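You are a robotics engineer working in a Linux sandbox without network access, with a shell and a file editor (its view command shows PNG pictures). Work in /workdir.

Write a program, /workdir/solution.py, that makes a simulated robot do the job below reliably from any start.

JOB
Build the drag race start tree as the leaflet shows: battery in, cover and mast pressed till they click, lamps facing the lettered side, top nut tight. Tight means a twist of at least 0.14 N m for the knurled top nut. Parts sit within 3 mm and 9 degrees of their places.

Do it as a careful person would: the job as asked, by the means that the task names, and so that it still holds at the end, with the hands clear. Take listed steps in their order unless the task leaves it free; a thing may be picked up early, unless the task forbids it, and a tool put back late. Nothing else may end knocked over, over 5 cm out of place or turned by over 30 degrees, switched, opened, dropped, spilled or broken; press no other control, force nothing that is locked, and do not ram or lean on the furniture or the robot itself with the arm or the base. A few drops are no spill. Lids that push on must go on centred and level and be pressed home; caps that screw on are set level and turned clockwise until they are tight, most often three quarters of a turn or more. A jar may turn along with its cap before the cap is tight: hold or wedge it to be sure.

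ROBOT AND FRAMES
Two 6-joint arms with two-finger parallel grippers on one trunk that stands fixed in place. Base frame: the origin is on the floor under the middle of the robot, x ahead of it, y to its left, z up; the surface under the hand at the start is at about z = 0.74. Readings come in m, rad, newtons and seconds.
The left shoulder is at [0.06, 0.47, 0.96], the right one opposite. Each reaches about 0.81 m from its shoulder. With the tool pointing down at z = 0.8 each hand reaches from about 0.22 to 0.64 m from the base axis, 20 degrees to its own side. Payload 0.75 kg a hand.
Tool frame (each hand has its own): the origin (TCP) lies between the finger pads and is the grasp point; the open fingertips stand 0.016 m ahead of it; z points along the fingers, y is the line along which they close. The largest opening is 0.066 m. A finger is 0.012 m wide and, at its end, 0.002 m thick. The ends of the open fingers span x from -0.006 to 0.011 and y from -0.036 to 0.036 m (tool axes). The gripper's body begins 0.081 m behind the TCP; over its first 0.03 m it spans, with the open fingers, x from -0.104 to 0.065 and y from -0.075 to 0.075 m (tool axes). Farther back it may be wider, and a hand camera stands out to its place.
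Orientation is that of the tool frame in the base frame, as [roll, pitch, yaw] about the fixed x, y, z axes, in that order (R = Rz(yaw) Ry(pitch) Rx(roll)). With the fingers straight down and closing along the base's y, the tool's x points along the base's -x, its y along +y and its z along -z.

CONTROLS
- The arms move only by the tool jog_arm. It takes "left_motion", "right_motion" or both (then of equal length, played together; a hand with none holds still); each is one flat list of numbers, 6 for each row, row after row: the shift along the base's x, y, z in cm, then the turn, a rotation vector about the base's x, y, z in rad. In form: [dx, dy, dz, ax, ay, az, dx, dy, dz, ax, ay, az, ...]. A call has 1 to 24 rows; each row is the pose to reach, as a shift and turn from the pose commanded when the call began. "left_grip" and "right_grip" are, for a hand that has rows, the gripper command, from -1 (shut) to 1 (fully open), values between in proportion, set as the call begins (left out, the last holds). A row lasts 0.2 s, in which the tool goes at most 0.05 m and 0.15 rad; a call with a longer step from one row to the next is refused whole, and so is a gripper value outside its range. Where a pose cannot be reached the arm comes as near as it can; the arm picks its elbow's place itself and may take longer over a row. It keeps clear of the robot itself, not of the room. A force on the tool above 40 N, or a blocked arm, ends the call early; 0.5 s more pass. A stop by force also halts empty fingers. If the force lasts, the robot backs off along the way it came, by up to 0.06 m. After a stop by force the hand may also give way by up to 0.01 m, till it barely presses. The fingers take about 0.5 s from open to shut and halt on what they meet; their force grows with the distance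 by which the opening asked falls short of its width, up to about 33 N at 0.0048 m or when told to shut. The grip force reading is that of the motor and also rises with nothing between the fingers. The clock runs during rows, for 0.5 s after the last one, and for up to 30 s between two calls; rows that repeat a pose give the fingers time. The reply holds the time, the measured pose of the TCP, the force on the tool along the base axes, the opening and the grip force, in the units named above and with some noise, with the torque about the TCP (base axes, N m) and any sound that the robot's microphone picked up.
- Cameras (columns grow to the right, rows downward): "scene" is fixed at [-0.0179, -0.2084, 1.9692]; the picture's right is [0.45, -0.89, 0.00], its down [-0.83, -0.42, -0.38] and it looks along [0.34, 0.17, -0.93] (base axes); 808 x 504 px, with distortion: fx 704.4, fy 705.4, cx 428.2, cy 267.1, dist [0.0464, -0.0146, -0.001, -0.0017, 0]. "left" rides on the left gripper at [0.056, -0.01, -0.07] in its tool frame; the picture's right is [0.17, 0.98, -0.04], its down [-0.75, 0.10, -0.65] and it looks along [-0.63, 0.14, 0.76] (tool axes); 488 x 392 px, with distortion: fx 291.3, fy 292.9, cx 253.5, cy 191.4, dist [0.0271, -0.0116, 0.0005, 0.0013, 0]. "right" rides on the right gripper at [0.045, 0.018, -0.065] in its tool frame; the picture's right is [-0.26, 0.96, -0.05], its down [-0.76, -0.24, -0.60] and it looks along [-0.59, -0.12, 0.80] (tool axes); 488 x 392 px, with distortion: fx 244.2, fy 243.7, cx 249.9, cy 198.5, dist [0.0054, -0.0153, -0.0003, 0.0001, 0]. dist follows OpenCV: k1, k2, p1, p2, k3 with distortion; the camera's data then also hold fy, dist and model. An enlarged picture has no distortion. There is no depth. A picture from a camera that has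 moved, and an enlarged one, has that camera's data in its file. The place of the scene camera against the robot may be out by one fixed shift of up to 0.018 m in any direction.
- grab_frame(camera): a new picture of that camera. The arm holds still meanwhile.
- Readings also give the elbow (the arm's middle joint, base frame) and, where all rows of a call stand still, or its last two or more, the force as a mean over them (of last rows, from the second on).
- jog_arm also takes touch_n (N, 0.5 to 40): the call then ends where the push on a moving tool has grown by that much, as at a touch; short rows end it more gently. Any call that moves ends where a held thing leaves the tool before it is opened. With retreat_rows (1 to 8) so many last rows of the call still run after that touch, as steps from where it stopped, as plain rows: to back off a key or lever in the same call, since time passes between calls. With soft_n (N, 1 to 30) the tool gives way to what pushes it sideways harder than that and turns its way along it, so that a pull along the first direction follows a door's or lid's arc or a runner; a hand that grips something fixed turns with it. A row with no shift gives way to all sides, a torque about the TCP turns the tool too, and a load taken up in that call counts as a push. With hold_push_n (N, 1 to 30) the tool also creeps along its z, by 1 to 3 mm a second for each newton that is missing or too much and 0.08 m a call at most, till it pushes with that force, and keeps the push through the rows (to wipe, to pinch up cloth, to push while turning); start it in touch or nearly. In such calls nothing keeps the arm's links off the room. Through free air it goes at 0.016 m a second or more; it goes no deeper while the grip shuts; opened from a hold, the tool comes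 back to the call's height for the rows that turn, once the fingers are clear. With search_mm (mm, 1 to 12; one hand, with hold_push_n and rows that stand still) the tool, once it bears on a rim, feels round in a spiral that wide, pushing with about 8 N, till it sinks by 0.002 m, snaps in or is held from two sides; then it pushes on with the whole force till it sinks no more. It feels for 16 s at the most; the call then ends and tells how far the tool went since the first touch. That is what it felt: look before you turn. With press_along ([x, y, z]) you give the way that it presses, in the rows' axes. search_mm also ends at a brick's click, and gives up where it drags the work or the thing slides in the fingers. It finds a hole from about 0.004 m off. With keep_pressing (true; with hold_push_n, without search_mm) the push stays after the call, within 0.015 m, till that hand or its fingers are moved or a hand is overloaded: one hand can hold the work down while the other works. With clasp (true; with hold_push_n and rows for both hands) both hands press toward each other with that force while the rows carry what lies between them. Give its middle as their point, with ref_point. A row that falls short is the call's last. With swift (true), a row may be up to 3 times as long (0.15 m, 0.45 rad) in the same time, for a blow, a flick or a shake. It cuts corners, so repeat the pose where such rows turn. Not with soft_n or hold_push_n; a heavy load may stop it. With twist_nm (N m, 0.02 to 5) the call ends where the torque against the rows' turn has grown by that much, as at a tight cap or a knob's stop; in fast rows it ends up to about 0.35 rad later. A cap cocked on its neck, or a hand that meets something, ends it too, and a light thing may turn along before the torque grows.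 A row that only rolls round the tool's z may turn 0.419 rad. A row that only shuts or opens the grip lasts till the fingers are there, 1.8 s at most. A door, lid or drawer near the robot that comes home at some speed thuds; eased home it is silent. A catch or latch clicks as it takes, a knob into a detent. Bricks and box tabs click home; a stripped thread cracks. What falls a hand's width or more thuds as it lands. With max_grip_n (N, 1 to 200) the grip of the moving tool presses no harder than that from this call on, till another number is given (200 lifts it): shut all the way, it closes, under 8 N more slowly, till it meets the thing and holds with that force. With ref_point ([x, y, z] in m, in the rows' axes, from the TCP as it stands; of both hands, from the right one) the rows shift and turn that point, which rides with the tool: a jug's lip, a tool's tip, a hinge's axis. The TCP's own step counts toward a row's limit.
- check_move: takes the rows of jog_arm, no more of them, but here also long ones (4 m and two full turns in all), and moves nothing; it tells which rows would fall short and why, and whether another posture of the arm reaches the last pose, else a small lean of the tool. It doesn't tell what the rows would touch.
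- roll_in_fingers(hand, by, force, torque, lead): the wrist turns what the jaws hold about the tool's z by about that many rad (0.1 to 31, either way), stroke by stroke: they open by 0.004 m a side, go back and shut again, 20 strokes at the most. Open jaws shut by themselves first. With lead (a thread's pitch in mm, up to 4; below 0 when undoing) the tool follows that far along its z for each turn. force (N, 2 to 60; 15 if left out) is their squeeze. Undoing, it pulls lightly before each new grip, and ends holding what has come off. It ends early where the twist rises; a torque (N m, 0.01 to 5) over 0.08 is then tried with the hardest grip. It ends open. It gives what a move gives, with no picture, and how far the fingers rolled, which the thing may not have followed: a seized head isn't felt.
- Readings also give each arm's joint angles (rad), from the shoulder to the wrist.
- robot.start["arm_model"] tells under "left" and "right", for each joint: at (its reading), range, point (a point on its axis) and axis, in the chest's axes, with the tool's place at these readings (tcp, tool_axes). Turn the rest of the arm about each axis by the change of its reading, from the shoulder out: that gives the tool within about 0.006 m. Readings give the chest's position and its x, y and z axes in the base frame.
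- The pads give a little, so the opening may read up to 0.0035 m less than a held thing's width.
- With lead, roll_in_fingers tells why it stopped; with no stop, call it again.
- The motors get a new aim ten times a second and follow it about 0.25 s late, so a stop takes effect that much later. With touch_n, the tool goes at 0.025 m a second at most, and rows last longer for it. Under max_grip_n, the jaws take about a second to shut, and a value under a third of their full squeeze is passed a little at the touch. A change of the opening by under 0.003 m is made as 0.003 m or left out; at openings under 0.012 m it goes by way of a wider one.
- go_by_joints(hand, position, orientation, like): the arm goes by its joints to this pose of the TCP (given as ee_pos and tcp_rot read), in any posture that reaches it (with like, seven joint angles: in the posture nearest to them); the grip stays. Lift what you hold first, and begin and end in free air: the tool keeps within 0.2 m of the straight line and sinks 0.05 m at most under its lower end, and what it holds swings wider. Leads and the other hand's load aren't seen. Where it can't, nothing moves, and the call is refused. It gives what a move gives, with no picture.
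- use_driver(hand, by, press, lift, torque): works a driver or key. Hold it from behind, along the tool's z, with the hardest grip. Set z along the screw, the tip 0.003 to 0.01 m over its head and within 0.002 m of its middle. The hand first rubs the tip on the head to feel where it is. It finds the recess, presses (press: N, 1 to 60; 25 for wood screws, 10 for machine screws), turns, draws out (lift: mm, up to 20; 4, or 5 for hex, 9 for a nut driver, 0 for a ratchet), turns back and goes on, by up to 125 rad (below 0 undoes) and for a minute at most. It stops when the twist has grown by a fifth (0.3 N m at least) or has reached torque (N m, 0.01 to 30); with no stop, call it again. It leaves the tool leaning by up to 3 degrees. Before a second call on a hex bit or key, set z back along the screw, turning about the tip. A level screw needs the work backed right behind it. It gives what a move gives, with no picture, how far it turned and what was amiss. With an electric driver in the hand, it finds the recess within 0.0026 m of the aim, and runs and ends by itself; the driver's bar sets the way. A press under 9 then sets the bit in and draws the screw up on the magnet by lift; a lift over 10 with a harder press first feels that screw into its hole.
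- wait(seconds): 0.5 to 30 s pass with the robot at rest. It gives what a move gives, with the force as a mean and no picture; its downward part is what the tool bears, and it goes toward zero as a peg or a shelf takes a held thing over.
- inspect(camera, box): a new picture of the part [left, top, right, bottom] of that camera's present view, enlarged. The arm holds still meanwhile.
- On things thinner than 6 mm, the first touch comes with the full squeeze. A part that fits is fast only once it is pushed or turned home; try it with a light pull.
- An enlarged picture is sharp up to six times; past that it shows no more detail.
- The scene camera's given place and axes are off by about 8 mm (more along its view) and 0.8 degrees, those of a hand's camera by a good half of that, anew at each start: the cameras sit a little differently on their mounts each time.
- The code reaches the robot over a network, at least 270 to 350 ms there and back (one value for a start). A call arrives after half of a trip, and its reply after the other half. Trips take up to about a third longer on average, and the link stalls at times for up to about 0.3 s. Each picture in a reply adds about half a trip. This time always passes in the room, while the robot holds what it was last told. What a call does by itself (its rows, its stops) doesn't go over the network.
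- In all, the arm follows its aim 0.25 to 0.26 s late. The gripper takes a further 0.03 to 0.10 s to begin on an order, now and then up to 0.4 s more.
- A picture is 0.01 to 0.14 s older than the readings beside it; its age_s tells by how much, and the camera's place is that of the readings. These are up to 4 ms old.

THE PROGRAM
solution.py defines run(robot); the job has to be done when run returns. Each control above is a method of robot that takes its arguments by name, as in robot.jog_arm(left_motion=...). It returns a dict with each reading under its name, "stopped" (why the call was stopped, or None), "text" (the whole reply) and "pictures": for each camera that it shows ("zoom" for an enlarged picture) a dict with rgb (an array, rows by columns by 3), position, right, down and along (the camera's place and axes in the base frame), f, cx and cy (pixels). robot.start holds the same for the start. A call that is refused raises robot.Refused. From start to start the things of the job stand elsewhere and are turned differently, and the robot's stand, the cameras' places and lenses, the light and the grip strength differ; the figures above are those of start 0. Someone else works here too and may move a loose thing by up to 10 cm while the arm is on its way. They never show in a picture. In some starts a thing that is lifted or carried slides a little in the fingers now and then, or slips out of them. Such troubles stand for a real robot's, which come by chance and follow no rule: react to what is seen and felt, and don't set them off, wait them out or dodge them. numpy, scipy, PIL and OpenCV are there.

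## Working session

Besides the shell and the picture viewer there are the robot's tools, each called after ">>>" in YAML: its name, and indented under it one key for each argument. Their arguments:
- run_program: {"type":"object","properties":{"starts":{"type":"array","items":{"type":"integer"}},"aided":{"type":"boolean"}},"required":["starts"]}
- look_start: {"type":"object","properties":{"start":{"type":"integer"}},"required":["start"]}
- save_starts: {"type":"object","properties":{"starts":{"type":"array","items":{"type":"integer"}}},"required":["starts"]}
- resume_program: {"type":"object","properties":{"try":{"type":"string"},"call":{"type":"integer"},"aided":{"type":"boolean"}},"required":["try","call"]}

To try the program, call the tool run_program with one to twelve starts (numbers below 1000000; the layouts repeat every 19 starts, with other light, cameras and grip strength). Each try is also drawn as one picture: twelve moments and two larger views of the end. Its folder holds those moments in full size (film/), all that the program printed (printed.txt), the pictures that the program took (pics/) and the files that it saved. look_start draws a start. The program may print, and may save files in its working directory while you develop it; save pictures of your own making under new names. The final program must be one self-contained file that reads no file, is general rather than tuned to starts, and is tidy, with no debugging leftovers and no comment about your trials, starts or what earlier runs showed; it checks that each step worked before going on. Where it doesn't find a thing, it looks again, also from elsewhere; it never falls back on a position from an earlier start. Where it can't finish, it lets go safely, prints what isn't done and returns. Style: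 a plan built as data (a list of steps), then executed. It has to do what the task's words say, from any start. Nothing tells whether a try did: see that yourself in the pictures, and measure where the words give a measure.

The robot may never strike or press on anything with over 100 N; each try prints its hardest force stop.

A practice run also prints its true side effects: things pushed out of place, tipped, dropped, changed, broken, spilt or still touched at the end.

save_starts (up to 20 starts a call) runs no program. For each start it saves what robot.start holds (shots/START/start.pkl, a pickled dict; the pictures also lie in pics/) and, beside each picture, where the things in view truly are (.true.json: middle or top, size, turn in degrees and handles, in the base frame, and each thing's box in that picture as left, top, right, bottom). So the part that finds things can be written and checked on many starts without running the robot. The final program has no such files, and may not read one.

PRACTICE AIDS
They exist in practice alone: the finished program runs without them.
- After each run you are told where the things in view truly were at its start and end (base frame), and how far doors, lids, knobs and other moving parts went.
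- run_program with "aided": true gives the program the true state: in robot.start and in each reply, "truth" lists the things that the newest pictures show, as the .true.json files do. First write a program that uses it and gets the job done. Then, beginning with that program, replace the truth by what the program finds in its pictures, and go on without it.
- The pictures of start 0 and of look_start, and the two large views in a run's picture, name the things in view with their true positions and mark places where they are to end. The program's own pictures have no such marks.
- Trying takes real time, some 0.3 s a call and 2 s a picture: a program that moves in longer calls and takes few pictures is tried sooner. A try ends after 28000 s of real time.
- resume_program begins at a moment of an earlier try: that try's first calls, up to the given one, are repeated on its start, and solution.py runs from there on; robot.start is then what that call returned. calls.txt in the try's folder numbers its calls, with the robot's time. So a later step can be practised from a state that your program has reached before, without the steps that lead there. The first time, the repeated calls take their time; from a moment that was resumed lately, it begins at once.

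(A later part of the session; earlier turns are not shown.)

```bash
cd /workdir && cat src/e_arm.py
```

```text
# ---------------------------------------------------------------- the arms

HALF_PLAY = np.array([5.0, 11.5, 7.5, 2.5, 2.5, 4.5]) * 1e-3     # each joint's friction band, rad
RUN_UP = np.array([8, 7, 9, 8, -16, 14]) * 1e-3                  # and its last stretch of way to a fine position
STIFFNESS = np.array([43.0, 265.0, 227.0, 78.0, 37.0, 10.4])     # of each joint's servo, N m/rad
MOVING = [0, 1, 3, 4, 5, 6]                                      # the six real joints among the seven read
TIP = np.array([3.4, 0.0, 15.5]) * MM                            # middle between the fingertips, tool frame
FULL_WIDTH = 66 * MM
CAMERA_SLACK = (6 * MM,) * 3 + (0.008,) * 3 + (FIXED,)


class Trouble(Exception):
    """A step did not work out as planned."""


class Chain:
    """Closed-form kinematics of one arm: a waist, two links and a three-axis wrist."""

    def __init__(self, model, chest):
        points, tcp = apply(chest, model["point"]), apply(chest, model["tcp"])
        self.shoulder = points[1]
        self.upper, self.fore = norm(points[3] - points[1]), norm(points[5] - points[3])
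        self.hand = norm(tcp - points[5])
        q = self.joints(frame(np.array(model["tool_axes"]).T, tcp))
        axes = gap(self.tool(q), self.tool(q + 0.01 * np.eye(6)))[:, 3:]
        self.signs = np.sign((axes * np.array(model["axis"])[MOVING]).sum(1))
        self.zero = q - self.signs * np.array(model["at"])[MOVING]
        self.limits = np.sort([self.angles(ends) for ends in np.array(model["range"]).T], axis=0).T

    def angles(self, readings):
        return self.signs * readings[MOVING] + self.zero

    @staticmethod
    def _swing(about_z, about_y):
        cz, sz, cy, sy = np.cos(about_z), np.sin(about_z), np.cos(about_y), np.sin(about_y)
        return np.stack([cz * cy, -sz, cz * sy, sz * cy, cz, sz * sy, -sy, 0 * sy, cy], -1).reshape(cz.shape + (3, 3))

    def links(self, q):
        """Elbow, wrist and tool pose for one set of joint angles or for an array of sets."""
        fore = self._swing(q[..., 0], q[..., 1] + q[..., 2])
        elbow = self.shoulder + self.upper * self._swing(q[..., 0], q[..., 1])[..., 2]
        wrist = elbow + self.fore * fore[..., 2]
        tool = np.zeros(q.shape[:-1] + (4, 4)) + np.eye(4)
        tool[..., :3, :3] = fore @ self._swing(q[..., 3], q[..., 4]) @ self._swing(q[..., 5], 0 * q[..., 5])
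        tool[..., :3, 3] = wrist + self.hand * tool[..., :3, 2]
        return elbow, wrist, tool

    def tool(self, q):
        return self.links(q)[2]

    def joints(self, tool):
        """Joint angles for tool poses; out of reach, the elbow comes out straight."""
        to = tool[..., :3, 3] - self.hand * tool[..., :3, 2] - self.shoulder
        bend = (norm(to) ** 2 - self.upper ** 2 - self.fore ** 2) / (2 * self.upper * self.fore)
        elbow = np.arccos(np.clip(bend, -1, 1))
        waist = np.arctan2(to[..., 1], to[..., 0])
        shoulder = np.arctan2(norm(to[..., :2]), to[..., 2]) - np.arctan2(
            self.fore * np.sin(elbow), self.upper + self.fore * np.cos(elbow))
        rest = np.swapaxes(self._swing(waist, shoulder + elbow), -1, -2) @ tool[..., :3, :3]
        return np.stack([waist, shoulder, elbow, np.arctan2(rest[..., 1, 2], rest[..., 0, 2]),
                         np.arccos(np.clip(rest[..., 2, 2], -1, 1)),
                         np.arctan2(rest[..., 2, 1], -rest[..., 2, 0])], -1)

    @staticmethod
    def burden(q):
        """How much of its greatest load by gravity each joint bears."""
        level, plumb = np.sin(q[..., 1] + q[..., 2]), np.cos(q[..., 1] + q[..., 2])
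        roll, pitch = q[..., 3], q[..., 4]
        elbow = level + 0.25 * (level * np.cos(pitch) + plumb * np.cos(roll) * np.sin(pitch))
        return np.stack([0 * roll, 0.6 * np.sin(q[..., 1]) + 0.4 * elbow, elbow, -level * np.sin(roll) * np.sin(pitch),
                         plumb * np.sin(pitch) + level * np.cos(roll) * np.cos(pitch), 0 * roll], -1)


class Calibration:
    """Where the tool truly is over the mat for given joint readings, learned from the hand's pictures."""

    SPREAD = np.r_[[0.015] * 3, 0.008, 0.008, 0.04,      # the robot's stand
                   [0.001] * 3, 0.008, 0.008, 0.04,      # the tool on the wrist
                   FIXED, [0.03] * 4, FIXED,             # the joints' zeros
                   FIXED, [0.02] * 4, FIXED]             # the joints' give under gravity
    NOISE = np.r_[[0.7 * MM] * 3, [0.003] * 3]

    def __init__(self, chain, stand):
        self.chain, self.stand = chain, stand
        self.values = np.zeros(len(self.SPREAD))
        self.doubt = np.diag(self.SPREAD ** 2)
        self.touch_up = np.eye(4)
        self.samples = []

    def _ends(self, values):
        pivot = shift(*self.chain.shoulder)
        return nudged(self.stand @ pivot, values[:6]) @ inverse(pivot), nudged(self.touch_up, values[6:12])

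    def links(self, q, values=None):
        values = self.values if values is None else values
        stand, mount = self._ends(values)
        elbow, wrist, tool = self.chain.links(q + values[12:18] + values[18:] * self.chain.burden(q))
        return apply(stand, elbow), apply(stand, wrist), stand @ tool @ mount

    def tool(self, q, values=None):
        return self.links(q, values)[2]

    def joints(self, tool):
        stand, mount = self._ends(self.values)
        true = self.chain.joints(inverse(stand) @ tool @ inverse(mount))
        q = true
        for _ in range(3):
            q = true - self.values[12:18] - self.values[18:] * self.chain.burden(q)
        return q

    def _slopes(self, q):
        here = self.tool(q)
        return np.stack([gap(here, self.tool(q, self.values + step)) for step in 1e-5 * np.eye(len(self.values))], -1) / 1e-5

    def uncertainty(self, q):
        slopes = self._slopes(q)[:2]
        return float(np.sqrt(np.trace(slopes @ self.doubt @ slopes.T)))

    def learn(self, q, tool):
        self.samples = [sample for sample in self.samples if norm(sample[0] - q) > 0.05] + [(q, tool)]
        angles, tools = map(np.array, zip(*self.samples))
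        self.touch_up = np.eye(4)
        for leeway in (1e3, 4.0, 4.0):
            miss = gap(self.tool(angles), tools) / self.NOISE
            trust = 1 / np.sqrt(1 + (norm(miss)[:, None] / leeway) ** 2)
            slopes = (self._slopes(angles) * (trust / self.NOISE)[..., None]).reshape(-1, len(self.values))
            self.doubt = np.linalg.inv(slopes.T @ slopes + np.diag(self.SPREAD ** -2))
            self.values += self.doubt @ (slopes.T @ (trust * miss).ravel() - self.values / self.SPREAD ** 2)
        self.touch_up = inverse(self.tool(q)) @ tool


class Link:
    """The line to the robot: keeps the newest readings and what the microphone has heard."""

    def __init__(self, robot):
        self.robot, self.start, self.readings = robot, robot.start, robot.start
        self.clicks = 0

    def call(self, control, **arguments):
        try:
            reply = getattr(self.robot, control)(**arguments)
        except self.robot.Refused as refusal:
            raise Trouble(f"{control} was refused: {refusal}") from refusal
        if "left_ee_pos" in reply:
            self.readings = reply
        self.clicks += any(sound in reply["text"].partition("heard")[2] for sound in ("snap", "click"))
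        return reply

    def picture(self, camera, pose, points=None):
        """The camera's whole view, or an enlargement of the part that shows the points."""
        whole = View(self.start["pictures"][camera])
        whole.pose = pose
        low, high = np.zeros(2), whole.size
        if points is not None:
            pixels = np.clip(whole.project(points), 0, whole.size)
            size = whole.size * np.clip((np.ptp(pixels, axis=0) / whole.size).max() * 1.15, 1 / 6, 1)
            low = np.clip((pixels.min(0) + pixels.max(0) - size) / 2, 0, whole.size - size)
            high = low + size
        view = View(self.call("inspect", camera=camera, box=np.r_[low, high].astype(int).tolist())["pictures"]["zoom"])
        view.pose = pose
        return view


class Arm:
    """One arm: its readings, its hand camera, and moves that allow for the joints' sag and friction."""

    SAG = np.array([0.0, 0.026, 0.010, 0.004, 0.008, 0.0])

    def __init__(self, link, name):
        self.link, self.name = link, name
        self.chain = Chain(link.start["arm_model"][name], shift(*link.start["chest position"]))
        self.calibration = Calibration(self.chain, np.eye(4))
        self.mount = inverse(self.chain.tool(self.q)) @ View(link.start["pictures"][name]).given
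        self.mount_known = False
        self.load = np.eye(4)          # the pose of what it holds, in the tool frame
        self.side = np.zeros(6)        # where in its friction band each joint's command lies, -1 to 1
        self.bias = np.zeros(6)
        self.aim = self._commands(self.q, self.side)

    def reading(self, what):
        return np.asarray(self.link.readings[f"{self.name}_{what}"], float)

    @property
    def q(self):
        return self.chain.angles(self.reading("joint angles"))

    @property
    def pose(self):
        return self.calibration.tool(self.q)

    @property
    def width(self):
        return float(self.reading("width"))

    @property
    def shoulder(self):
        return apply(self.calibration.stand, self.chain.shoulder)

    def picture(self, points=None):
        return self.link.picture(self.name, self.pose @ self.mount, points)

    def _commands(self, q, side):
        return q - self.SAG * self.chain.burden(q) + self.bias + side * HALF_PLAY

    def _levers(self, point):
        """How a point that rides with the tool moves with each joint."""
        tools = self.calibration.tool(self.q + 1e-5 * np.eye(6)) @ shift(*point)
        return (tools[:, :3, 3] - apply(self.pose, point)) / 1e-5

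    def send(self, commands, width=None, **options):
        """Play rows of joint commands."""
        if width is not None:
            options[f"{self.name}_grip"] = float(np.clip(2 * width / FULL_WIDTH - 1, -1, 1))
        for batch in np.array_split(commands, -(-len(commands) // 24)):
            rows = gap(self.chain.tool(self.aim), self.chain.tool(batch)) * (100, 100, 100, 1, 1, 1)
            reply = self.link.call("jog_arm", **{f"{self.name}_motion": rows.round(5).ravel().tolist()}, **options)
            self.aim = batch[-1]
            if reply["stopped"]:
                self.resume()
                raise Trouble(f"the {self.name} arm was stopped: {reply['stopped']}")

    def resume(self):
        """Take up the command anew after the robot has changed it by itself."""
        self.side, self.bias = np.zeros(6), np.zeros(6)
        self.aim = self._commands(self.q, self.side)

    def grip(self, width, rows=1):
        self.send([self.aim] * rows, width)

    def _relearn(self, start):
        """After a move in free air, what is left between command and reading is the joints' own lag."""
        lead = self.aim - self._commands(self.q, 0)
        moved = ((self.q - start) * self.side > 0.001) | (np.abs(self.q - start) > 0.03)
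        self.side = np.where(moved & (np.abs(self.side) > 0.99), self.side, np.clip(lead / HALF_PLAY, -1, 1))
        self.bias = self.bias + lead - self.side * HALF_PLAY

    def follow(self, path, width=None, touching=False):
        """Run through joint readings, a row each."""
        start = last = self.q
        commands = []
        for q in path:
            self.side = np.clip(self.side + (q - last) / 0.0007, -1, 1)
            commands.append(self._commands(q, self.side))
            last = q
        self.send(commands + commands[-1:] * 2, width)
        if not touching:
            self._relearn(start)

    def line(self, goal, step, start=None):
        """Joint readings along the straight way to a tool pose."""
        start = self.pose if start is None else start
        way = gap(start, goal)
        rows = int(max(norm(way[:3]) / step, norm(way[3:]) / min(8 * step, 0.1))) + 1
        return self.calibration.joints(np.array([nudged(start, way * (row + 1) / rows) for row in range(rows)]))

    def arc(self, start, end):
        """Joint readings along the way by the joints between two postures, easing in and out."""
        rows = 2
        while True:
            share = np.linspace(0, 1, rows + 1)
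            path = start + np.outer(share - 0.04 * np.sin(2 * np.pi * share), end - start)
            steps = gap(self.chain.tool(path[:-1]), self.chain.tool(path[1:]))
            if norm(steps[:, :3]).max() < 0.03 and norm(steps[:, 3:]).max() < 0.11:
                return path[1:]
            rows += 1 + rows // 8

    def glide(self, goal, step=8 * MM, touching=False):
        self.follow(self.line(goal, step), touching=touching)

    def _shifted(self, way):
        """The command moved without any turn, which is the finest move that the arm has."""
        return self.chain.joints(shift(*way @ self.calibration.stand[:3, :3]) @ self.chain.tool(self.aim))

    def _level(self, command, like):
        """The command with its wrist set so that the tool points as in another."""
        way = self.chain.links(command)[1] - self.chain.links(like)[1]
        return self.chain.joints(shift(*way) @ self.chain.tool(like))

    def home_in(self, goal, point=TIP, within=0.5 * MM):
        """Set the tool in free air. Every joint comes in from the same side each time, so its lag repeats."""
        self.side = np.sign(RUN_UP)
        command = self._commands(self.calibration.joints(goal), self.side)
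        for attempt in range(12):
            back = command - RUN_UP - 2.6 * self.side * HALF_PLAY
            self.send([(self.aim + back) / 2, back, back, command - RUN_UP,
                       *(self._level(command - RUN_UP * share, command) for share in (0.65, 0.3, 0, 0))])
            self.bias = self.bias + (command - self._commands(self.q, self.side)) / min(attempt + 1, 4)
            miss = gap(self.pose @ shift(*point), goal @ shift(*point)) / (1 + 0.06 * attempt)
            if norm(miss[:2]) < within and abs(miss[2]) < 2 * MM and np.abs(miss[3:] / (2, 2, 1)).max() < 0.006:
                break
            command = self._commands(self.calibration.joints(goal), self.side)

    def lower(self, depth, step=2 * MM):
        """Go straight down from where home_in has set the tool."""
        rows = [self._shifted(-UP * down) for down in np.linspace(0, depth, 2 + int(abs(depth) / step))[1:]]
        self.send(rows + rows[-1:])

    def sink_to(self, height):
        for _ in range(2):
            if self.pose[2, 3] > height + 0.8 * MM:
                self.lower(self.pose[2, 3] - height, 3 * MM)

    def press(self, *forces, point=TIP):
        """Push with each of these forces in turn on what the tool bears against."""
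        q, levers, rows = self.q, self._levers(point), [self.aim]
        for force in forces:
            give = levers @ force / STIFFNESS
            self.side = np.clip(give / HALF_PLAY * 4, -1, 1)
            goal = self._commands(q, self.side) + give
            rows += list(np.linspace(rows[-1], goal, 2 + int(norm(goal - rows[-1]) / 0.015))[1:])
        self.send(rows[1:] + rows[-1:] * 2)

    def roll(self, angle):
        """Turn the wrist's last joint alone."""
        self.send(self.aim + np.outer(np.linspace(0, angle, 4)[1:], np.eye(6)[5]))
```

```bash
cd /workdir && cat src/f_bench.py
```

```text
# ---------------------------------------------------------------- the bench: what lies where
# The world frame is the mat's: z up from its surface, x along its grid and away from the robot.

TABLE_GUESS = 0.74
WORK_AREA = np.array(list(product(np.linspace(0.2, 0.65, 16), np.linspace(-0.46, 0.44, 31), (0.02,))))
MAT_RIM = 22 * MM               # from the outermost crossings of the grid to the mat's edge
THROAT = 91 * MM                # how far the mast may pass the underside of a held pod


class Part:
    """One thing of the kit: its seat on the base and the height there at which it first meets the tree, in mm."""

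    def __init__(self, name, kind, tint=None, seat=(0, 0, 0), mouth=0.0):
        self.name, self.kind, self.tint = name, kind, tint
        self.nominal_seat, self.nominal_entry = np.array(seat) * MM, (mouth - seat[2]) * MM
        self.pose = None
        self.seen_tint = np.zeros(3)
        self.seated = False
        self.resize(1.0)

    def resize(self, scale):
        self.scale = scale
        self.shape = self.kind.shape.placed(scale=scale)
        self.boxes = np.array(self.kind.boxes) * MM * scale
        self.seat, self.entry = shift(*self.nominal_seat * scale), self.nominal_entry * scale
        self.release = max(0.0, self.entry - THROAT)
        self.corners = np.array(list(product(*zip(self.boxes[:, 0].min(0), self.boxes[:, 1].max(0)))))
        self.middle = self.boxes[0].mean(0)
        self.twins = np.array([upright((0, 0, 0), yaw) for yaw in np.arange(0, 6.28, max(self.kind.period, np.pi / 6))])

    @property
    def place(self):
        return apply(self.pose, self.middle)

    def rests(self):
        """The poses in which it can lie on the table with its middle over the origin; upright first."""
        turns = [(0, 0, 0), (QUARTER, 0, 0), (-QUARTER, 0, 0), (np.pi, 0, 0), (0, QUARTER, 0), (0, -QUARTER, 0)]
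        return [self.lying(turn(vector), (0, 0)) for vector in turns]

    def lying(self, axes, spot):
        return frame(axes, np.r_[spot - (axes @ self.middle)[:2], -(self.corners @ axes[2]).min()])


def tint_at(view, part, pose, blockers=()):
    """The colour of a part's paint against the mat's grey, as a vector that grows with saturation."""
    points = np.array(part.kind.paint).reshape(-1, 3) * MM * part.scale
    points = apply(pose, points[~hidden(apply(inverse(pose), view.eye), points, part.shape.solids, -0.2 * MM)])
    points = points[view.shows(points) & ~hidden(view.eye, points, blockers, MM)]
    if not len(points):
        return np.zeros(3)
    tints = np.log((view.colours(points) + 20) / (view.cache["grey"] + 20))
    tints -= tints.mean(1, keepdims=True)
    return tints[np.argsort(norm(tints))[len(tints) // 2:]].mean(0)


def tint_match(tint, name):
    """Above zero where a measured tint is the named colour."""
    along = tint @ TINTS[name]
    return 0.12 - norm(tint) if name == "white" else along - 2 * norm(tint - along * np.array(TINTS[name])) - 0.04


def merit(found):
    return found.count * (found.share - 0.35)


class Bench:
    """Finds the mat and the parts on it, and keeps track of them."""

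    def __init__(self, link, arms, parts):
        self.link, self.arms = link, arms
        self.base, self.block = Part("base", BASE, "amber"), Part("mast holder", BLOCK)
        self.parts = [self.base, self.block, *parts]
        self.mast = next(part for part in parts if part.kind is MAST)
        self.held = None
        self.sized = False
        self.refuted = []
        self.bare = np.zeros((0, 3))
        self.scene_given = View(link.start["pictures"]["scene"]).given
        self._set_stand(shift(z=-TABLE_GUESS))

    def _set_stand(self, stand):
        self.stand, self.scene = stand, stand @ self.scene_given
        for arm in self.arms:
            arm.calibration.stand = stand

    def standing(self, *but):
        return [part for part in self.parts if part.pose is not None and part is not self.held and part not in but]

    def tree(self):
        return [part for part in self.parts if part.seated or part is self.base]

    def put_base(self, pose):
        for part in self.tree():
            part.pose = pose @ part.seat

    def solids(self, *but):
        return [solid for part in self.standing(*but) for solid in part.shape.placed(part.pose).solids]

    # ---- the scene camera

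    def _scene_views(self, points):
        """The scene camera's whole view and enlarged tiles that cover the points."""
        whole = self.link.picture("scene", self.scene)
        pixels = whole.project(points[whole.shows(points)])
        size = whole.size * np.clip(whole.pixels_per_mm(points.mean(0)) / 2.2, 1 / 6, 1) / 1.15
        counts = np.ceil(np.ptp(pixels, axis=0) / size / 1.08).astype(int)
        views = [whole]
        for corner in product(*map(np.linspace, pixels.min(0), pixels.max(0) - size, counts)):
            if ((pixels >= corner) & (pixels <= corner + size)).all(1).sum() > 2:
                rays = whole.rays(np.array([corner, corner + size]))
                views.append(self.link.picture("scene", self.scene, apply(self.scene, rays)))
        return views

    def find_mat(self):
        """Lay the world frame on the mat's grid; gives an overhead view of the mat."""
        views = self._scene_views(WORK_AREA)
        lines = [np.concatenate(part) for part in zip(*map(grid_lines, views[1:]))]
        found = grid_pose(lines, upright((0, 0, 0), -grid_heading(lines, self.scene)) @ self.scene)
        if found is None:
            raise Trouble("the mat is not to be seen")
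        stand, middle = found[0] @ inverse(self.scene_given), np.array([0.4, 0, TABLE_GUESS])
        self._set_stand(upright(apply(stand, middle), yaw_of(stand)) @ shift(*-middle))
        self.scene = found[0]
        for view in views:
            view.pose = self.scene
        area = (0.05, -0.6), (0.8, 0.65)
        self.bare = bare_mat(overhead(views, *area), *area)
        self.low, self.high = self.bare.min(0)[:2] - MAT_RIM, self.bare.max(0)[:2] + MAT_RIM
        return self.overview(views)

    @property
    def area(self):
        """The part of the table on which things are looked for."""
        return self.low - (0.02, 0.11), self.high + (0.0, 0.01)

    def overview(self, views=None):
        low, high = self.area[0] - 0.06, self.area[1] + 0.12
        if views is None:
            views = self._scene_views(np.array(list(product(*np.linspace(*self.area, 12).T, (0.0, 0.08)))))
        view = overhead(views, low, high)
        view.cache["grey"] = np.median(view.colours(self.bare[views[0].shows(self.bare)]), 0)
        return view

    # ---- finding parts in an overhead view

    def _candidates(self, view, part, rests, wanted):
        """Fits of a part at the likeliest free places, the best first."""
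        taken = [other.place for other in self.standing(part) if other is not self.block or part is not self.mast]
        blockers = self.solids(part)
        loose = ON_TABLE if self.sized else ON_TABLE[:6] + (0.05,)
        found = []
        for rest in rests:
            period = part.kind.period if abs(rest[2, 2]) > 0.5 else 2 * np.pi
            tried = []
            for pose in sweep(view, part.shape, rest, *self.area, period):
                place = apply(pose, part.middle)
                if all(norm(place - other) > 0.018 for other in taken + tried):
                    tried.append(place)
                    for flip in np.arange(0, period - 0.001, np.pi):
                        start = upright(place, flip) @ shift(*-place) @ pose
                        found.append(fit([(view, blockers)], part.shape, start, loose, reaches=(3, 2, 1.5, 1, 0.7, 0.5)))
                if len(tried) > wanted + 3:
                    break
        if part.tint and part.kind is not POD:
            found = [one for one in found if tint_at(view, part, one.pose) @ TINTS[part.tint] > 0.12]
        best = []
        for one in sorted(found, key=merit, reverse=True):
            place = apply(one.pose, part.middle)
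            if one.share > 0.5 and one.count > 20 and all(norm(place - apply(other.pose, part.middle)) > 0.02 for other in best):
                best.append(one)
        return best

    def find(self, view, parts, any_face=False):
        """Look for the parts that have no pose yet."""
        for kind in (POD, BASE, COVER, BLOCK, BATTERY, NUT, MAST):
            wanted = [part for part in parts if part.kind is kind and part.pose is None]
            if not wanted:
                continue
            if kind is MAST and self._mast_in_holder(view):
                continue
            rests = wanted[0].rests()
            rests = rests[1:2] if kind is MAST else rests if any_face and kind not in (BASE, BLOCK) else rests[:1]
            found = self._candidates(view, wanted[0], rests, len(wanted))
            if kind is POD and found:
                self._sort_pods(view, wanted, found)
            elif found and kind is BASE:
                self.put_base(found[0].pose)
            elif found:
                wanted[0].pose = found[0].pose

    def _sort_pods(self, view, pods, found):
        if not self.sized:
            self.sized = True
            for part in self.parts:
                part.resize(float(np.median([one.scale for one in found[:3]])))
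            found = self._candidates(view, pods[0], pods[0].rests()[:1], len(pods))
        found = found[:len(pods)]
        self.name_pods(pods, [(one.pose, tint_at(view, pods[0], one.pose)) for one in found])

    @staticmethod
    def name_pods(pods, sightings):
        """Share out (pose, tint) pairs among the pods by their colours; a tie changes nothing."""
        scores = np.array([[tint_match(tint, pod.tint) + 1e-3 * (pose is pod.pose) for pose, tint in sightings]
                           for pod in pods])
        for pod, one in zip(*linear_sum_assignment(scores, maximize=True)):
            pods[pod].pose, pods[pod].seen_tint = sightings[one] if scores[pod, one] > -0.25 else (None, np.zeros(3))

    def _mast_in_holder(self, view):
        if self.block.pose is not None:
            pose = self.block.pose @ shift(z=BLOCK_FLOOR * MM * self.block.scale)
            found = fit([(view, self.solids())], self.mast.shape, pose, (MM, MM, FIXED, 0.01, 0.01, 0.02, FIXED))
            if found.share > 0.35:
                self.mast.pose = pose
        return self.mast.pose is not None

    def review(self, view):
        """Look anew for what is missing or no longer lies where it did; what is merely hidden keeps its place."""
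        doubted = [(part, part.pose) for part in self.standing(self.block) if not part.seated and
                   fit([(view, self.solids(part))], part.shape, part.pose, ON_TABLE, reaches=(3, 2, 1, 0.5)).share < 0.45]
        for part, _ in doubted:
            part.pose = None
        self.find(view, self.missing(), any_face=True)
        for part, pose in doubted:
            if part.pose is None:
                part.pose = pose

    def forget(self, part):
        """Note that a part is not where it was thought to be."""
        self.refuted.append((part.kind, part.place))
        part.pose = None

    def missing(self):
        return [part for part in self.parts if part.pose is None and part is not self.held]

    # ---- the hand cameras

    def calibrate_camera(self, arm):
        """Find how the camera sits on the hand from the fingertips in its pictures."""
        sights = []
        for width in (36 * MM, FULL_WIDTH):
            arm.grip(width, rows=2)
            view = arm.picture(apply(arm.pose, rectangle(22, width / MM / 2 + 18, 5) * MM))
            view.pose = arm.mount
            sights.append((view, finger_shape(arm.width)))
        axes = arm.mount[:3, :3].T
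        offsets = np.vstack([lattice(15 * MM, MM, *axes[:2]) + axes[2] * depth for depth in np.linspace(-18, 18, 13) * MM])
        scores = sum(matches(view, shape, np.eye(4), offsets, 1.0, count=60) for view, shape in sights)
        found = fit([(view, ()) for view, _ in sights], [shape for _, shape in sights], shift(*offsets[scores.argmax()]),
                    CAMERA_SLACK, prior=np.eye(4))
        if found.share > 0.5:
            arm.mount, arm.mount_known = inverse(found.pose) @ arm.mount, True

    def look(self, arm):
        """A picture of the hand's camera, placed by the mat's grid; the arm's calibration learns from it."""
        if not arm.mount_known and self.held is None:
            self.calibrate_camera(arm)
        view = arm.picture()
        found = grid_pose(grid_lines(view), view.pose)
        if found is not None:
            expected, view.pose = view.pose, found[0]
            doubt = arm.calibration.uncertainty(arm.q) + 2.5 * MM
            cells = lattice(min(2.5 * doubt, 0.06), GRID)
            things = sum((part.shape.placed(part.pose) for part in self.standing()), Shape())
            scores = matches(view, things, np.eye(4), cells, 1.2, self.in_hand_solids(arm), 300)
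            scores -= 0.02 * (norm((view.eye - cells - expected[:3, 3])[:, :2]) / doubt) ** 2
            view.pose = shift(*-cells[scores.argmax()]) @ view.pose
            surprise = gap(expected, view.pose)
            if abs(surprise[2]) < 3 * doubt and norm(surprise[3:]) < 15 * doubt:
                arm.calibration.learn(arm.q, view.pose @ inverse(arm.mount))
            else:
                view.pose = expected
        grey = self.bare[view.shows(self.bare)]
        view.cache["grey"] = np.median(view.colours(grey) if len(grey) else view.rgb.reshape(-1, 3), 0)
        return view

    def in_hand_solids(self, arm, *but):
        shape = finger_solids(arm.width)
        if self.held is not None and self.held not in but:
            shape += self.held.shape.placed(arm.load)
        return shape.placed(arm.pose).solids

    def sights(self, arm, views, *but):
        blockers = self.in_hand_solids(arm, *but) + self.solids(*but)
        return [(view, blockers) for view in views]

    def refit(self, arm, part, views, reach=12 * MM):
        """Put right the pose of a thing that lies about where it is expected; False if it is not there."""
        tree = self.tree() if part is self.base else [part]
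        shape = sum((other.shape.placed(inverse(part.pose) @ other.pose) for other in tree), Shape())
        sights = self.sights(arm, views, *tree)
        flips = (0, np.pi) if part.kind is POD else (0,)
        starts = [seek(views[0], shape, upright(part.place, flip) @ shift(*-part.place) @ part.pose, reach, 8 * reach,
                       blockers=sights[0][1]) for flip in flips]
        found = max((fit(sights, shape, start, ON_TABLE) for start in starts), key=merit)
        if found.share < 0.45 or found.count < 15:
            return False
        part.pose = found.pose
        if part is self.base:
            self.put_base(found.pose)
        if part.kind is POD:
            part.seen_tint = max(part.seen_tint, tint_at(views[0], part, part.pose, sights[0][1]), key=norm)
            pods = [pod for pod in self.standing() if pod.kind is POD and not pod.seated]
            self.name_pods(pods, [(pod.pose, pod.seen_tint) for pod in pods])
        return True

    def refit_held(self, arm, views):
        """Measure how the held part sits in the fingers; False if it cannot be made out."""
        part, tool = self.held, arm.pose
        sights, expected = self.sights(arm, views, part), tool @ arm.load
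        loose = (3 * MM, 0.5 * MM, 2 * MM, 0.02, 0.05, 0.02, FIXED)
        found = []
        for reach, swing in ((3 * MM, 0.05), (15 * MM, 0.4)):
            start = seek(views[0], part.shape, expected, reach, swing, tool[:3, [2, 0, 1]], sights[0][1])
            found.append(fit(sights, part.shape, start, loose, tool[:3, :3], prior=start if found else expected))
            if found[-1].share > 0.7:
                break
        best = max(found, key=lambda one: one.share)
        if best.share > 0.45:
            arm.load = inverse(tool) @ best.pose
        return best.share > 0.45

    def mouth(self, part):
        """The tree, in the base's frame, with only those edges that lie round the place where the part goes in."""
        shape = sum((other.shape.placed(other.seat) for other in self.tree()), Shape())
        away = shape.rows[:, :3] - part.seat[:3, 3] - part.entry * UP
        shape.rows = shape.rows[(norm(away[:, :2]) < norm(part.corners[0, :2]) + 13 * MM) & (away[:, 2] > -25 * MM)]
        return shape

    def mouth_error(self, arm, part, views):
        """How far the place where the part goes in lies from where the tree's pose has it."""
        found = fit(self.sights(arm, views, *self.tree()), self.mouth(part), self.base.pose,
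                    (2 * MM, 2 * MM, 0.15 * MM, FIXED, FIXED, 0.03, FIXED), reaches=(2, 1.5, 1, 0.6, 0.4, 0.3))
        place = part.seat[:3, 3] + part.entry * UP
        return (apply(found.pose, place) - apply(self.base.pose, place)) * (found.share > 0.4)

    def height_on_mast(self, arm, part, views, seat, guesses):
        """How high over its seat a part sits on the mast, or None if it is not seen there."""
        sights, loose = self.sights(arm, views, part), (0.1 * MM, 0.1 * MM, 3 * MM, FIXED, FIXED, 0.03, FIXED)
        found = max((fit(sights, part.shape, shift(z=rise) @ seat, loose) for rise in guesses), key=merit)
        return found.pose[2, 3] - seat[2, 3] if found.share > 0.45 else None

    def seat_error(self, arm, part, views):
        """How far a part that was let go lies from its seat, or None if it is not to be seen near it."""
        seat, sights = self.base.pose @ part.seat, self.sights(arm, views, part)
        loose = (2 * MM,) * 3 + (0.03,) * 3 + (FIXED,)
        found = max((fit(sights, part.shape, shift(z=rise) @ seat, loose) for rise in (0, 4 * MM)), key=lambda one: one.share)
        return gap(seat, found.pose) if found.share > 0.45 else None
```

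```bash
cd /workdir && cat src/g_plan.py
```

```text
# ---------------------------------------------------------------- choosing grasps, places and paths

HOVER = 45 * MM                 # the hand looks, and lifts to, this far over a grasp
LEAD_IN = 17 * MM               # a part is lined up this far over the place where it goes in
CARRY_COST = 3.0                # of carrying a thing once more, as against an awkward grasp
LEAFLET_LEAN = np.radians(22)


@dataclass
class Move:
    """One way to take a part from where it lies to a goal. Grasp and hold are the tool in the part's frame."""
    arm: Arm
    part: Part
    grasp: np.ndarray
    hold: np.ndarray
    width: float
    opening: float
    goal: np.ndarray
    cost: float


def cheapest(moves):
    return min((move for move in moves if move is not None), key=lambda move: move.cost, default=None)


@lru_cache(maxsize=None)
def grasps(kind, scale):
    """Arrays of grasps, of the same grasps with the fingers square to the part, of widths and of costs."""
    rows = []
    back = shift(*-TIP * (0.2 if kind is NUT else 1, 1, 1))      # the nut has to lie on the wrist's own axis
    for way, width, point, most, cost in kind.grips:
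        for pitch, lean, flip in product(np.radians(np.arange(-most, most + 1, 15)), (0, -0.2, 0.2), (0, np.pi)):
            hold = frame(about_z(way - QUARTER + flip) @ DOWN @ turn((0, pitch, 0)), np.array(point) * MM * scale)
            rows.append((hold @ frame(turn((lean, 0, 0))) @ back, hold @ back, width * MM * scale, cost + 20 * abs(lean)))
    return tuple(map(np.array, zip(*rows)))


def hover_height(part):
    return 2 * HOVER if part.kind is MAST else HOVER


def part_spheres(part, pose):
    """Small spheres that fill a part's boxes."""
    points = [list(product(*(np.linspace(a + 2 * MM, b - 2 * MM, 2 + int((b - a) / 0.02)) for a, b in box.T)))
              for box in part.boxes]
    points = apply(pose, np.vstack(points))
    return np.c_[points, np.full(len(points), 2 * MM)]


class Obstacles:
    """Boxes, each given by a pose and its two corners in that pose's frame."""

    def __init__(self, boxes):
        self.into = np.array([inverse(pose @ shift(*np.mean(corners, 0))) for pose, corners in boxes])
        self.halves = np.array([np.ptp(corners, axis=0) / 2 for _, corners in boxes])

    def distance(self, points):
        local = (points @ self.into[:, :3, :3].reshape(-1, 3).T).reshape(points.shape[:-1] + (-1, 3))
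        beyond = np.abs(local + self.into[:, :3, 3]) - self.halves
        return (norm(np.maximum(beyond, 0)) + np.minimum(beyond.max(-1), 0)).min(-1)

    def room(self, arm, q, spheres):
        """For each posture, the gap that is left round the forearm and the spheres that ride with the tool."""
        elbows, wrists, tools = arm.calibration.links(q)
        centres = spheres[:, :3] @ np.swapaxes(tools[:, :3, :3], 1, 2) + tools[:, None, :3, 3]
        return np.minimum((self.distance(centres) - spheres[:, 3]).min(1),
                          self.distance(np.linspace(elbows, wrists, 8)).min(0) - 50 * MM)


class Planner:
    """Decides which arm takes a part, how, where it may be set down, and the way there."""

    def __init__(self, bench):
        self.bench = bench
        self.site = None       # where the base is to be moved

    @property
    def base_pose(self):
        return self.bench.base.pose if self.site is None else self.site

    def boxes(self, part, ahead=False):
        """The other things: as they lie now, or as they will when it is the part's turn."""
        parts, boxes = self.bench.parts, []
        for other in parts:
            built = ahead and other is not self.bench.block and parts.index(other) < parts.index(part)
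            pose = self.base_pose @ other.seat if built else other.pose
            if other is not part and pose is not None:
                boxes += [(pose, box) for box in other.boxes]
        return boxes

    def obstacles(self, part, ahead=False):
        """The other things, the table, the leaflet behind the mat, what stands beside it, and the robot's chest."""
        low, high = self.bench.low, self.bench.high
        return Obstacles(self.boxes(part, ahead) + [
            (np.eye(4), ((-1, -1, -1), (1, 1, 0))),
            (frame(turn((0, LEAFLET_LEAN, 0)), (high[0] + 0.01, 0, 0)), ((0, -1, 0), (0.2, 1, 0.31))),
            (np.eye(4), ((0, -1, 0), (1, min(low[1], high[1] - 0.54) - 0.06, 0.095))),
            (self.bench.stand, ((-0.2, -0.35, 0), (0.18, 0.35, 0.85)))])

    def inset(self, points):
        """How far inside the mat's edge points lie."""
        return np.minimum(points[..., :2] - self.bench.low, self.bench.high - points[..., :2]).min(-1)

    def strain(self, arm, tools):
        """How awkward tool poses are for the arm and for its camera; infinite out of reach."""
        q = arm.calibration.joints(tools)
        tilt = np.arccos(np.clip(-tools[..., 2, 2], -1, 1))
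        fine = ((q > arm.chain.limits[:, 0] + 0.12) & (q < arm.chain.limits[:, 1] - 0.12)).all(-1)
        fine &= (q[..., 2] > 0.42) & (q[..., 4] > 0.3) & (np.abs(q[..., 3]) < 1.5) & (tilt < 0.9)
        off_mat = np.clip(-self.inset(tools[..., :3, 3] - 0.08 * tools[..., :3, 0]) / 0.05, 0, 1)
        cost = 2 * tilt + 5 * tilt ** 2 + 1.5 * np.maximum(0.9 - q[..., 2], 0) + 0.1 * np.abs(q[..., 5]) + 0.5 * off_mat
        return np.where(fine, cost, np.inf)

    def transfer(self, arm, part, start, goals, worth, around, fitting=False):
        """The cheapest move to one of the goals, each with its own added cost, among the obstacles round either end."""
        picks, holds, widths, costs = grasps(part.kind, part.scale)
        above = np.array([shift(z=rise) for rise in (0, hover_height(part))])
        over = np.array([shift(z=rise) for rise in (part.release, part.entry + LEAD_IN)]) if fitting else above
        if fitting:
            steepest = {NUT: 0.1, MAST: 0.9}.get(part.kind, 0.3)
            costs = np.where((holds[:, 2, 2] < -np.cos(steepest)) & (costs < CARRY_COST), costs, np.inf)
        costs = costs + self.strain(arm, above[:, None] @ start @ picks).max(0)
        best = None
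        for k in np.argsort(costs):
            if costs[k] + worth.min() >= (np.inf if best is None else best.cost):
                break
            totals = costs[k] + worth + self.strain(arm, over[:, None] @ goals @ holds[k]).max(0)
            for spare in (14 * MM, 8 * MM):
                opening = min(widths[k] + spare, FULL_WIDTH)
                spheres = hand_spheres(opening)
                room = around[0].room(arm, arm.calibration.joints(above @ start @ picks[k]), spheres).min()
                for g in np.argsort(totals)[:8 if room > MM and opening > widths[k] + 3 * MM else 0]:
                    if totals[g] >= (np.inf if best is None else best.cost):
                        break
                    there = around[1].room(arm, arm.calibration.joints(over @ goals[g] @ holds[k]), spheres).min()
                    cost = totals[g] + 4 * MM / room + 8 * MM / (opening - widths[k])
                    if there > 0 and (best is None or cost < best.cost):
                        best = Move(arm, part, picks[k], holds[k], widths[k], opening, goals[g], cost)
        return best

    def fitting(self, part, start=None, around=None):
        """The best move that takes the part straight to its seat."""
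        goals = self.base_pose @ part.seat @ part.twins
        around = around or self.obstacles(part, ahead=True)
        return cheapest(self.transfer(arm, part, part.pose if start is None else start, goals, np.zeros(len(goals)),
                                      (around, around), fitting=True) for arm in self.bench.arms)

    def spots(self, merit_of, count):
        """The best places on the mat by some merit, a little apart from each other."""
        spots = np.array(list(product(*map(np.arange, self.bench.low, self.bench.high, (0.01, 0.01)), (0.01,))))
        spots = spots[np.argsort(-merit_of(spots))]
        for _ in range(count):
            yield spots[0, :2]
            spots = spots[norm(spots - spots[0]) > 0.03]

    def ferrying(self, part):
        """The best move to a free spot from which the part can be fitted; one that lies upside down gets half way."""
        now, ahead = self.obstacles(part), self.obstacles(part, ahead=True)
        things = Obstacles(self.boxes(part) + self.boxes(part, ahead=True))
        socket = apply(self.base_pose, self.bench.mast.seat[:3, 3])
        builder = min(self.bench.arms, key=lambda arm: norm(arm.shoulder - socket))
        half_way = part.pose[2, 2] < -0.3
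        moves = []
        for arm in self.bench.arms:
            if self.strain(arm, part.pose @ grasps(part.kind, part.scale)[0]).min() == np.inf:
                continue

            def merit_of(spots):
                own, other = (norm((spots - one.shoulder)[:, :2]) for one in (arm, builder))
                return (np.minimum(things.distance(spots), 0.06) + np.minimum(self.inset(spots), 0.055)
                        + 0.3 * np.minimum(norm(spots - socket), 0.12) - 0.02 * norm(spots - part.place)
                        - 0.2 * np.maximum(own - 0.55, 0) - np.maximum(own - 0.66, 0) - np.maximum(other - 0.55, 0))

            goals, worth = [], []
            for spot, yaw in product(self.spots(merit_of, 8), np.arange(0, part.kind.period - 0.001, np.pi / 6)):
                goal = part.lying(about_z(yaw) @ turn((-QUARTER * half_way, 0, 0)), spot)
                room = things.distance(part_spheres(part, goal)[:, :3]).min()
                onward = None if half_way or room < 10 * MM else self.fitting(part, goal, ahead)
                if onward or (half_way and room >= 10 * MM):
                    goals.append(goal)
                    worth.append(20 * MM / room + (onward.cost if onward else 0))
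            if goals:
                moves.append(self.transfer(arm, part, part.pose, np.array(goals), np.array(worth), (now, now)))
        return cheapest(moves)

    def shut_in(self, part):
        """Whether the growing tree will keep both hands from taking the part where it lies."""
        around = (self.obstacles(part, ahead=True),) * 2
        return not any(self.transfer(arm, part, part.pose, part.pose[None], np.zeros(1), around) for arm in self.bench.arms)

    def in_the_way(self):
        """The loose parts that lie where the base is to be moved."""
        site = Obstacles([(self.base_pose, self.bench.base.boxes[0])])
        return [part for part in self.bench.standing(*self.bench.tree())
                if self.site is not None and site.distance(part_spheres(part, part.pose)[:, :3]).min() < 12 * MM]

    def _work_left(self):
        """The cost of fitting all loose parts with the base at its site."""
        total, blocked = 0.0, self.in_the_way()
        for part in self.bench.standing(self.bench.block, *self.bench.tree()):
            around = self.obstacles(part, ahead=True)
            direct = None if part in blocked else self.fitting(part, None, around)
            costs = [direct.cost if direct else np.inf]
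            if part.kind is not MAST and costs[0] > CARRY_COST:
                nearby = self.fitting(part, shift(z=part.release) @ self.base_pose @ part.seat, around)
                costs.append(nearby.cost + CARRY_COST if nearby else np.inf)
            total += min(costs)
            if total == np.inf:
                break
        return total

    def moving_base(self, *but):
        base = self.bench.base
        poses = [part.pose for part in but]
        for part in but:
            part.pose = None
        around = self.obstacles(base)
        for part, pose in zip(but, poses):
            part.pose = pose
        return cheapest(self.transfer(arm, base, base.pose, self.site[None], np.zeros(1), (around, around))
                        for arm in self.bench.arms)

    def choose_site(self):
        """Set the site to the place on the mat where the tree is easiest to build; None if the base may stay."""
        bench, base = self.bench, self.bench.base
        self.site = None
        best = self._work_left() - CARRY_COST, None
        loose = bench.standing(bench.block, *bench.tree())
        builder = min(bench.arms, key=lambda arm: norm(arm.shoulder - bench.mast.place))
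        carrier = min(bench.arms, key=lambda arm: max(norm(arm.shoulder - base.place), 0.7) + (arm is not builder) * MM)

        def merit_of(spots):
            own, other = (norm((spots - arm.shoulder)[:, :2]) for arm in (builder, carrier))
            return (np.minimum(self.inset(spots), 0.08) - np.maximum(own - 0.53, 0) - np.maximum(other - 0.66, 0)
                    + np.minimum(norm((spots - bench.mast.place)[:, :2]), 0.1) - 0.02 * norm(spots - base.place))

        sites = np.array([upright((*spot, 0), yaw_of(base.pose) + yaw) @ shift(-bench.mast.seat[0, 3])
                          for spot, yaw in product(self.spots(merit_of, 30), np.arange(12) * np.pi / 6)])
        points = np.array([part_spheres(base, site)[:, :3] for site in sites])
        rough = 60 * np.maximum(0.02 - self.inset(points).min(1), 0) + 0.2 * np.abs(gap(base.pose, sites)[:, 5])
        for part in bench.standing(*bench.tree()):
            room = Obstacles([(part.pose, box) for box in part.boxes]).distance(points).min(1)
            rough += np.clip((0.02 - room) / 0.008, 0, 1) * (1 if part in loose else 50)
        for self.site in sites[np.argsort(rough)[:24]]:
            move = self.moving_base(*self.in_the_way())
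            if move is not None:
                best = min(best, (move.cost + self._work_left(), self.site), key=lambda entry: entry[0])
        self.site = best[1]

    def lookouts(self, arm):
        """Poses from which the hand's camera looks over the mat."""
        low, high = self.bench.low + 0.06, self.bench.high - 0.1
        near = np.clip(arm.shoulder[:2], low, high)
        for spot, swing, height in ((near, 0, 0.25), ((high[0], near[1]), 0.3, 0.22), ((low + high) / 2, -0.7, 0.23)):
            way = spot - arm.shoulder[:2]
            spot = arm.shoulder[:2] + unit(way) * np.clip(norm(way), 0.3, 0.5)
            way = (low + high) / 2 + (0.05, 0) - spot
            yield frame(about_z(np.arctan2(way[1], way[0]) - swing * np.sign(arm.chain.shoulder[1])) @ DOWN, (*spot, height))

    def viewpoint(self, arm, tool):
        """A pose near the tool's from which the camera sees, past the held part, the place where that goes in."""
        part = self.bench.held
        mouth, around = self.bench.mouth(part), self.obstacles(part)
        in_hand = finger_solids(arm.width) + part.shape.placed(arm.load)
        spheres = np.vstack([hand_spheres(arm.width), part_spheres(part, arm.load)])
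        ways = np.array(list(product((0, -12, -24, -36, -48), (0, -15, 15)))) * MM @ unit(tool[:2, :2].T)
        poses = np.array([shift(*way) @ tool for way in ways])
        seen = np.array([mouth.seen((pose @ arm.mount)[:3, 3], self.bench.base.pose, in_hand.placed(pose, 1.08).solids)[:, 9].sum()
                         for pose in poses])
        q = arm.calibration.joints(poses)
        seen[(q[:, 2] < 0.3) | (around.room(arm, q, spheres) < 4 * MM)] = 0
        return poses[np.argmax(seen / (seen.max() + 1) - 6 * norm(ways))]

    def path(self, arm, goal):
        """Joint readings that lead over everything in the way: high with an empty hand, else as low as is safe."""
        held = self.bench.held
        spheres = hand_spheres(arm.width if held else FULL_WIDTH)
        if held:
            spheres = np.vstack([spheres, part_spheres(held, arm.load)])
        around, ends = self.obstacles(held), np.array([arm.pose, goal])

        def raised(pose, height):
            pose = shift(z=max(height - pose[2, 3], 0)) @ pose
            wrist = pose[:3, 3] - arm.chain.hand * pose[:3, 2] - arm.shoulder
            return shift(*-unit(wrist[:2]) * max(norm(wrist[:2]) - np.sqrt(0.597 ** 2 - wrist[2] ** 2), 0)) @ pose

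        best = -np.inf, None
        levels = np.arange(0.06 if held else 0.22, 0.36, 0.04)
        for heights in sorted(product(levels, levels), key=sum):
            first, last = map(raised, ends, heights)
            rise = arm.line(first, 0.02)
            path = np.vstack([rise, arm.arc(rise[-1], arm.calibration.joints(last)), arm.line(goal, 0.02, last)])
            dense = np.linspace(path[:-1], path[1:], 2, endpoint=False).reshape(-1, 6)
            away = norm(arm.calibration.tool(dense)[:, None, :3, 3] - ends[:, :3, 3])
            wanted = around.room(arm, arm.calibration.joints(ends), spheres) - 3 * MM + 0.1 * away
            spare = (around.room(arm, dense, spheres) - np.minimum(wanted.min(1), 15 * MM)).min()
            best = max(best, (spare, path), key=lambda entry: entry[0])
            if spare >= 0:
                break
        return best[1]
```

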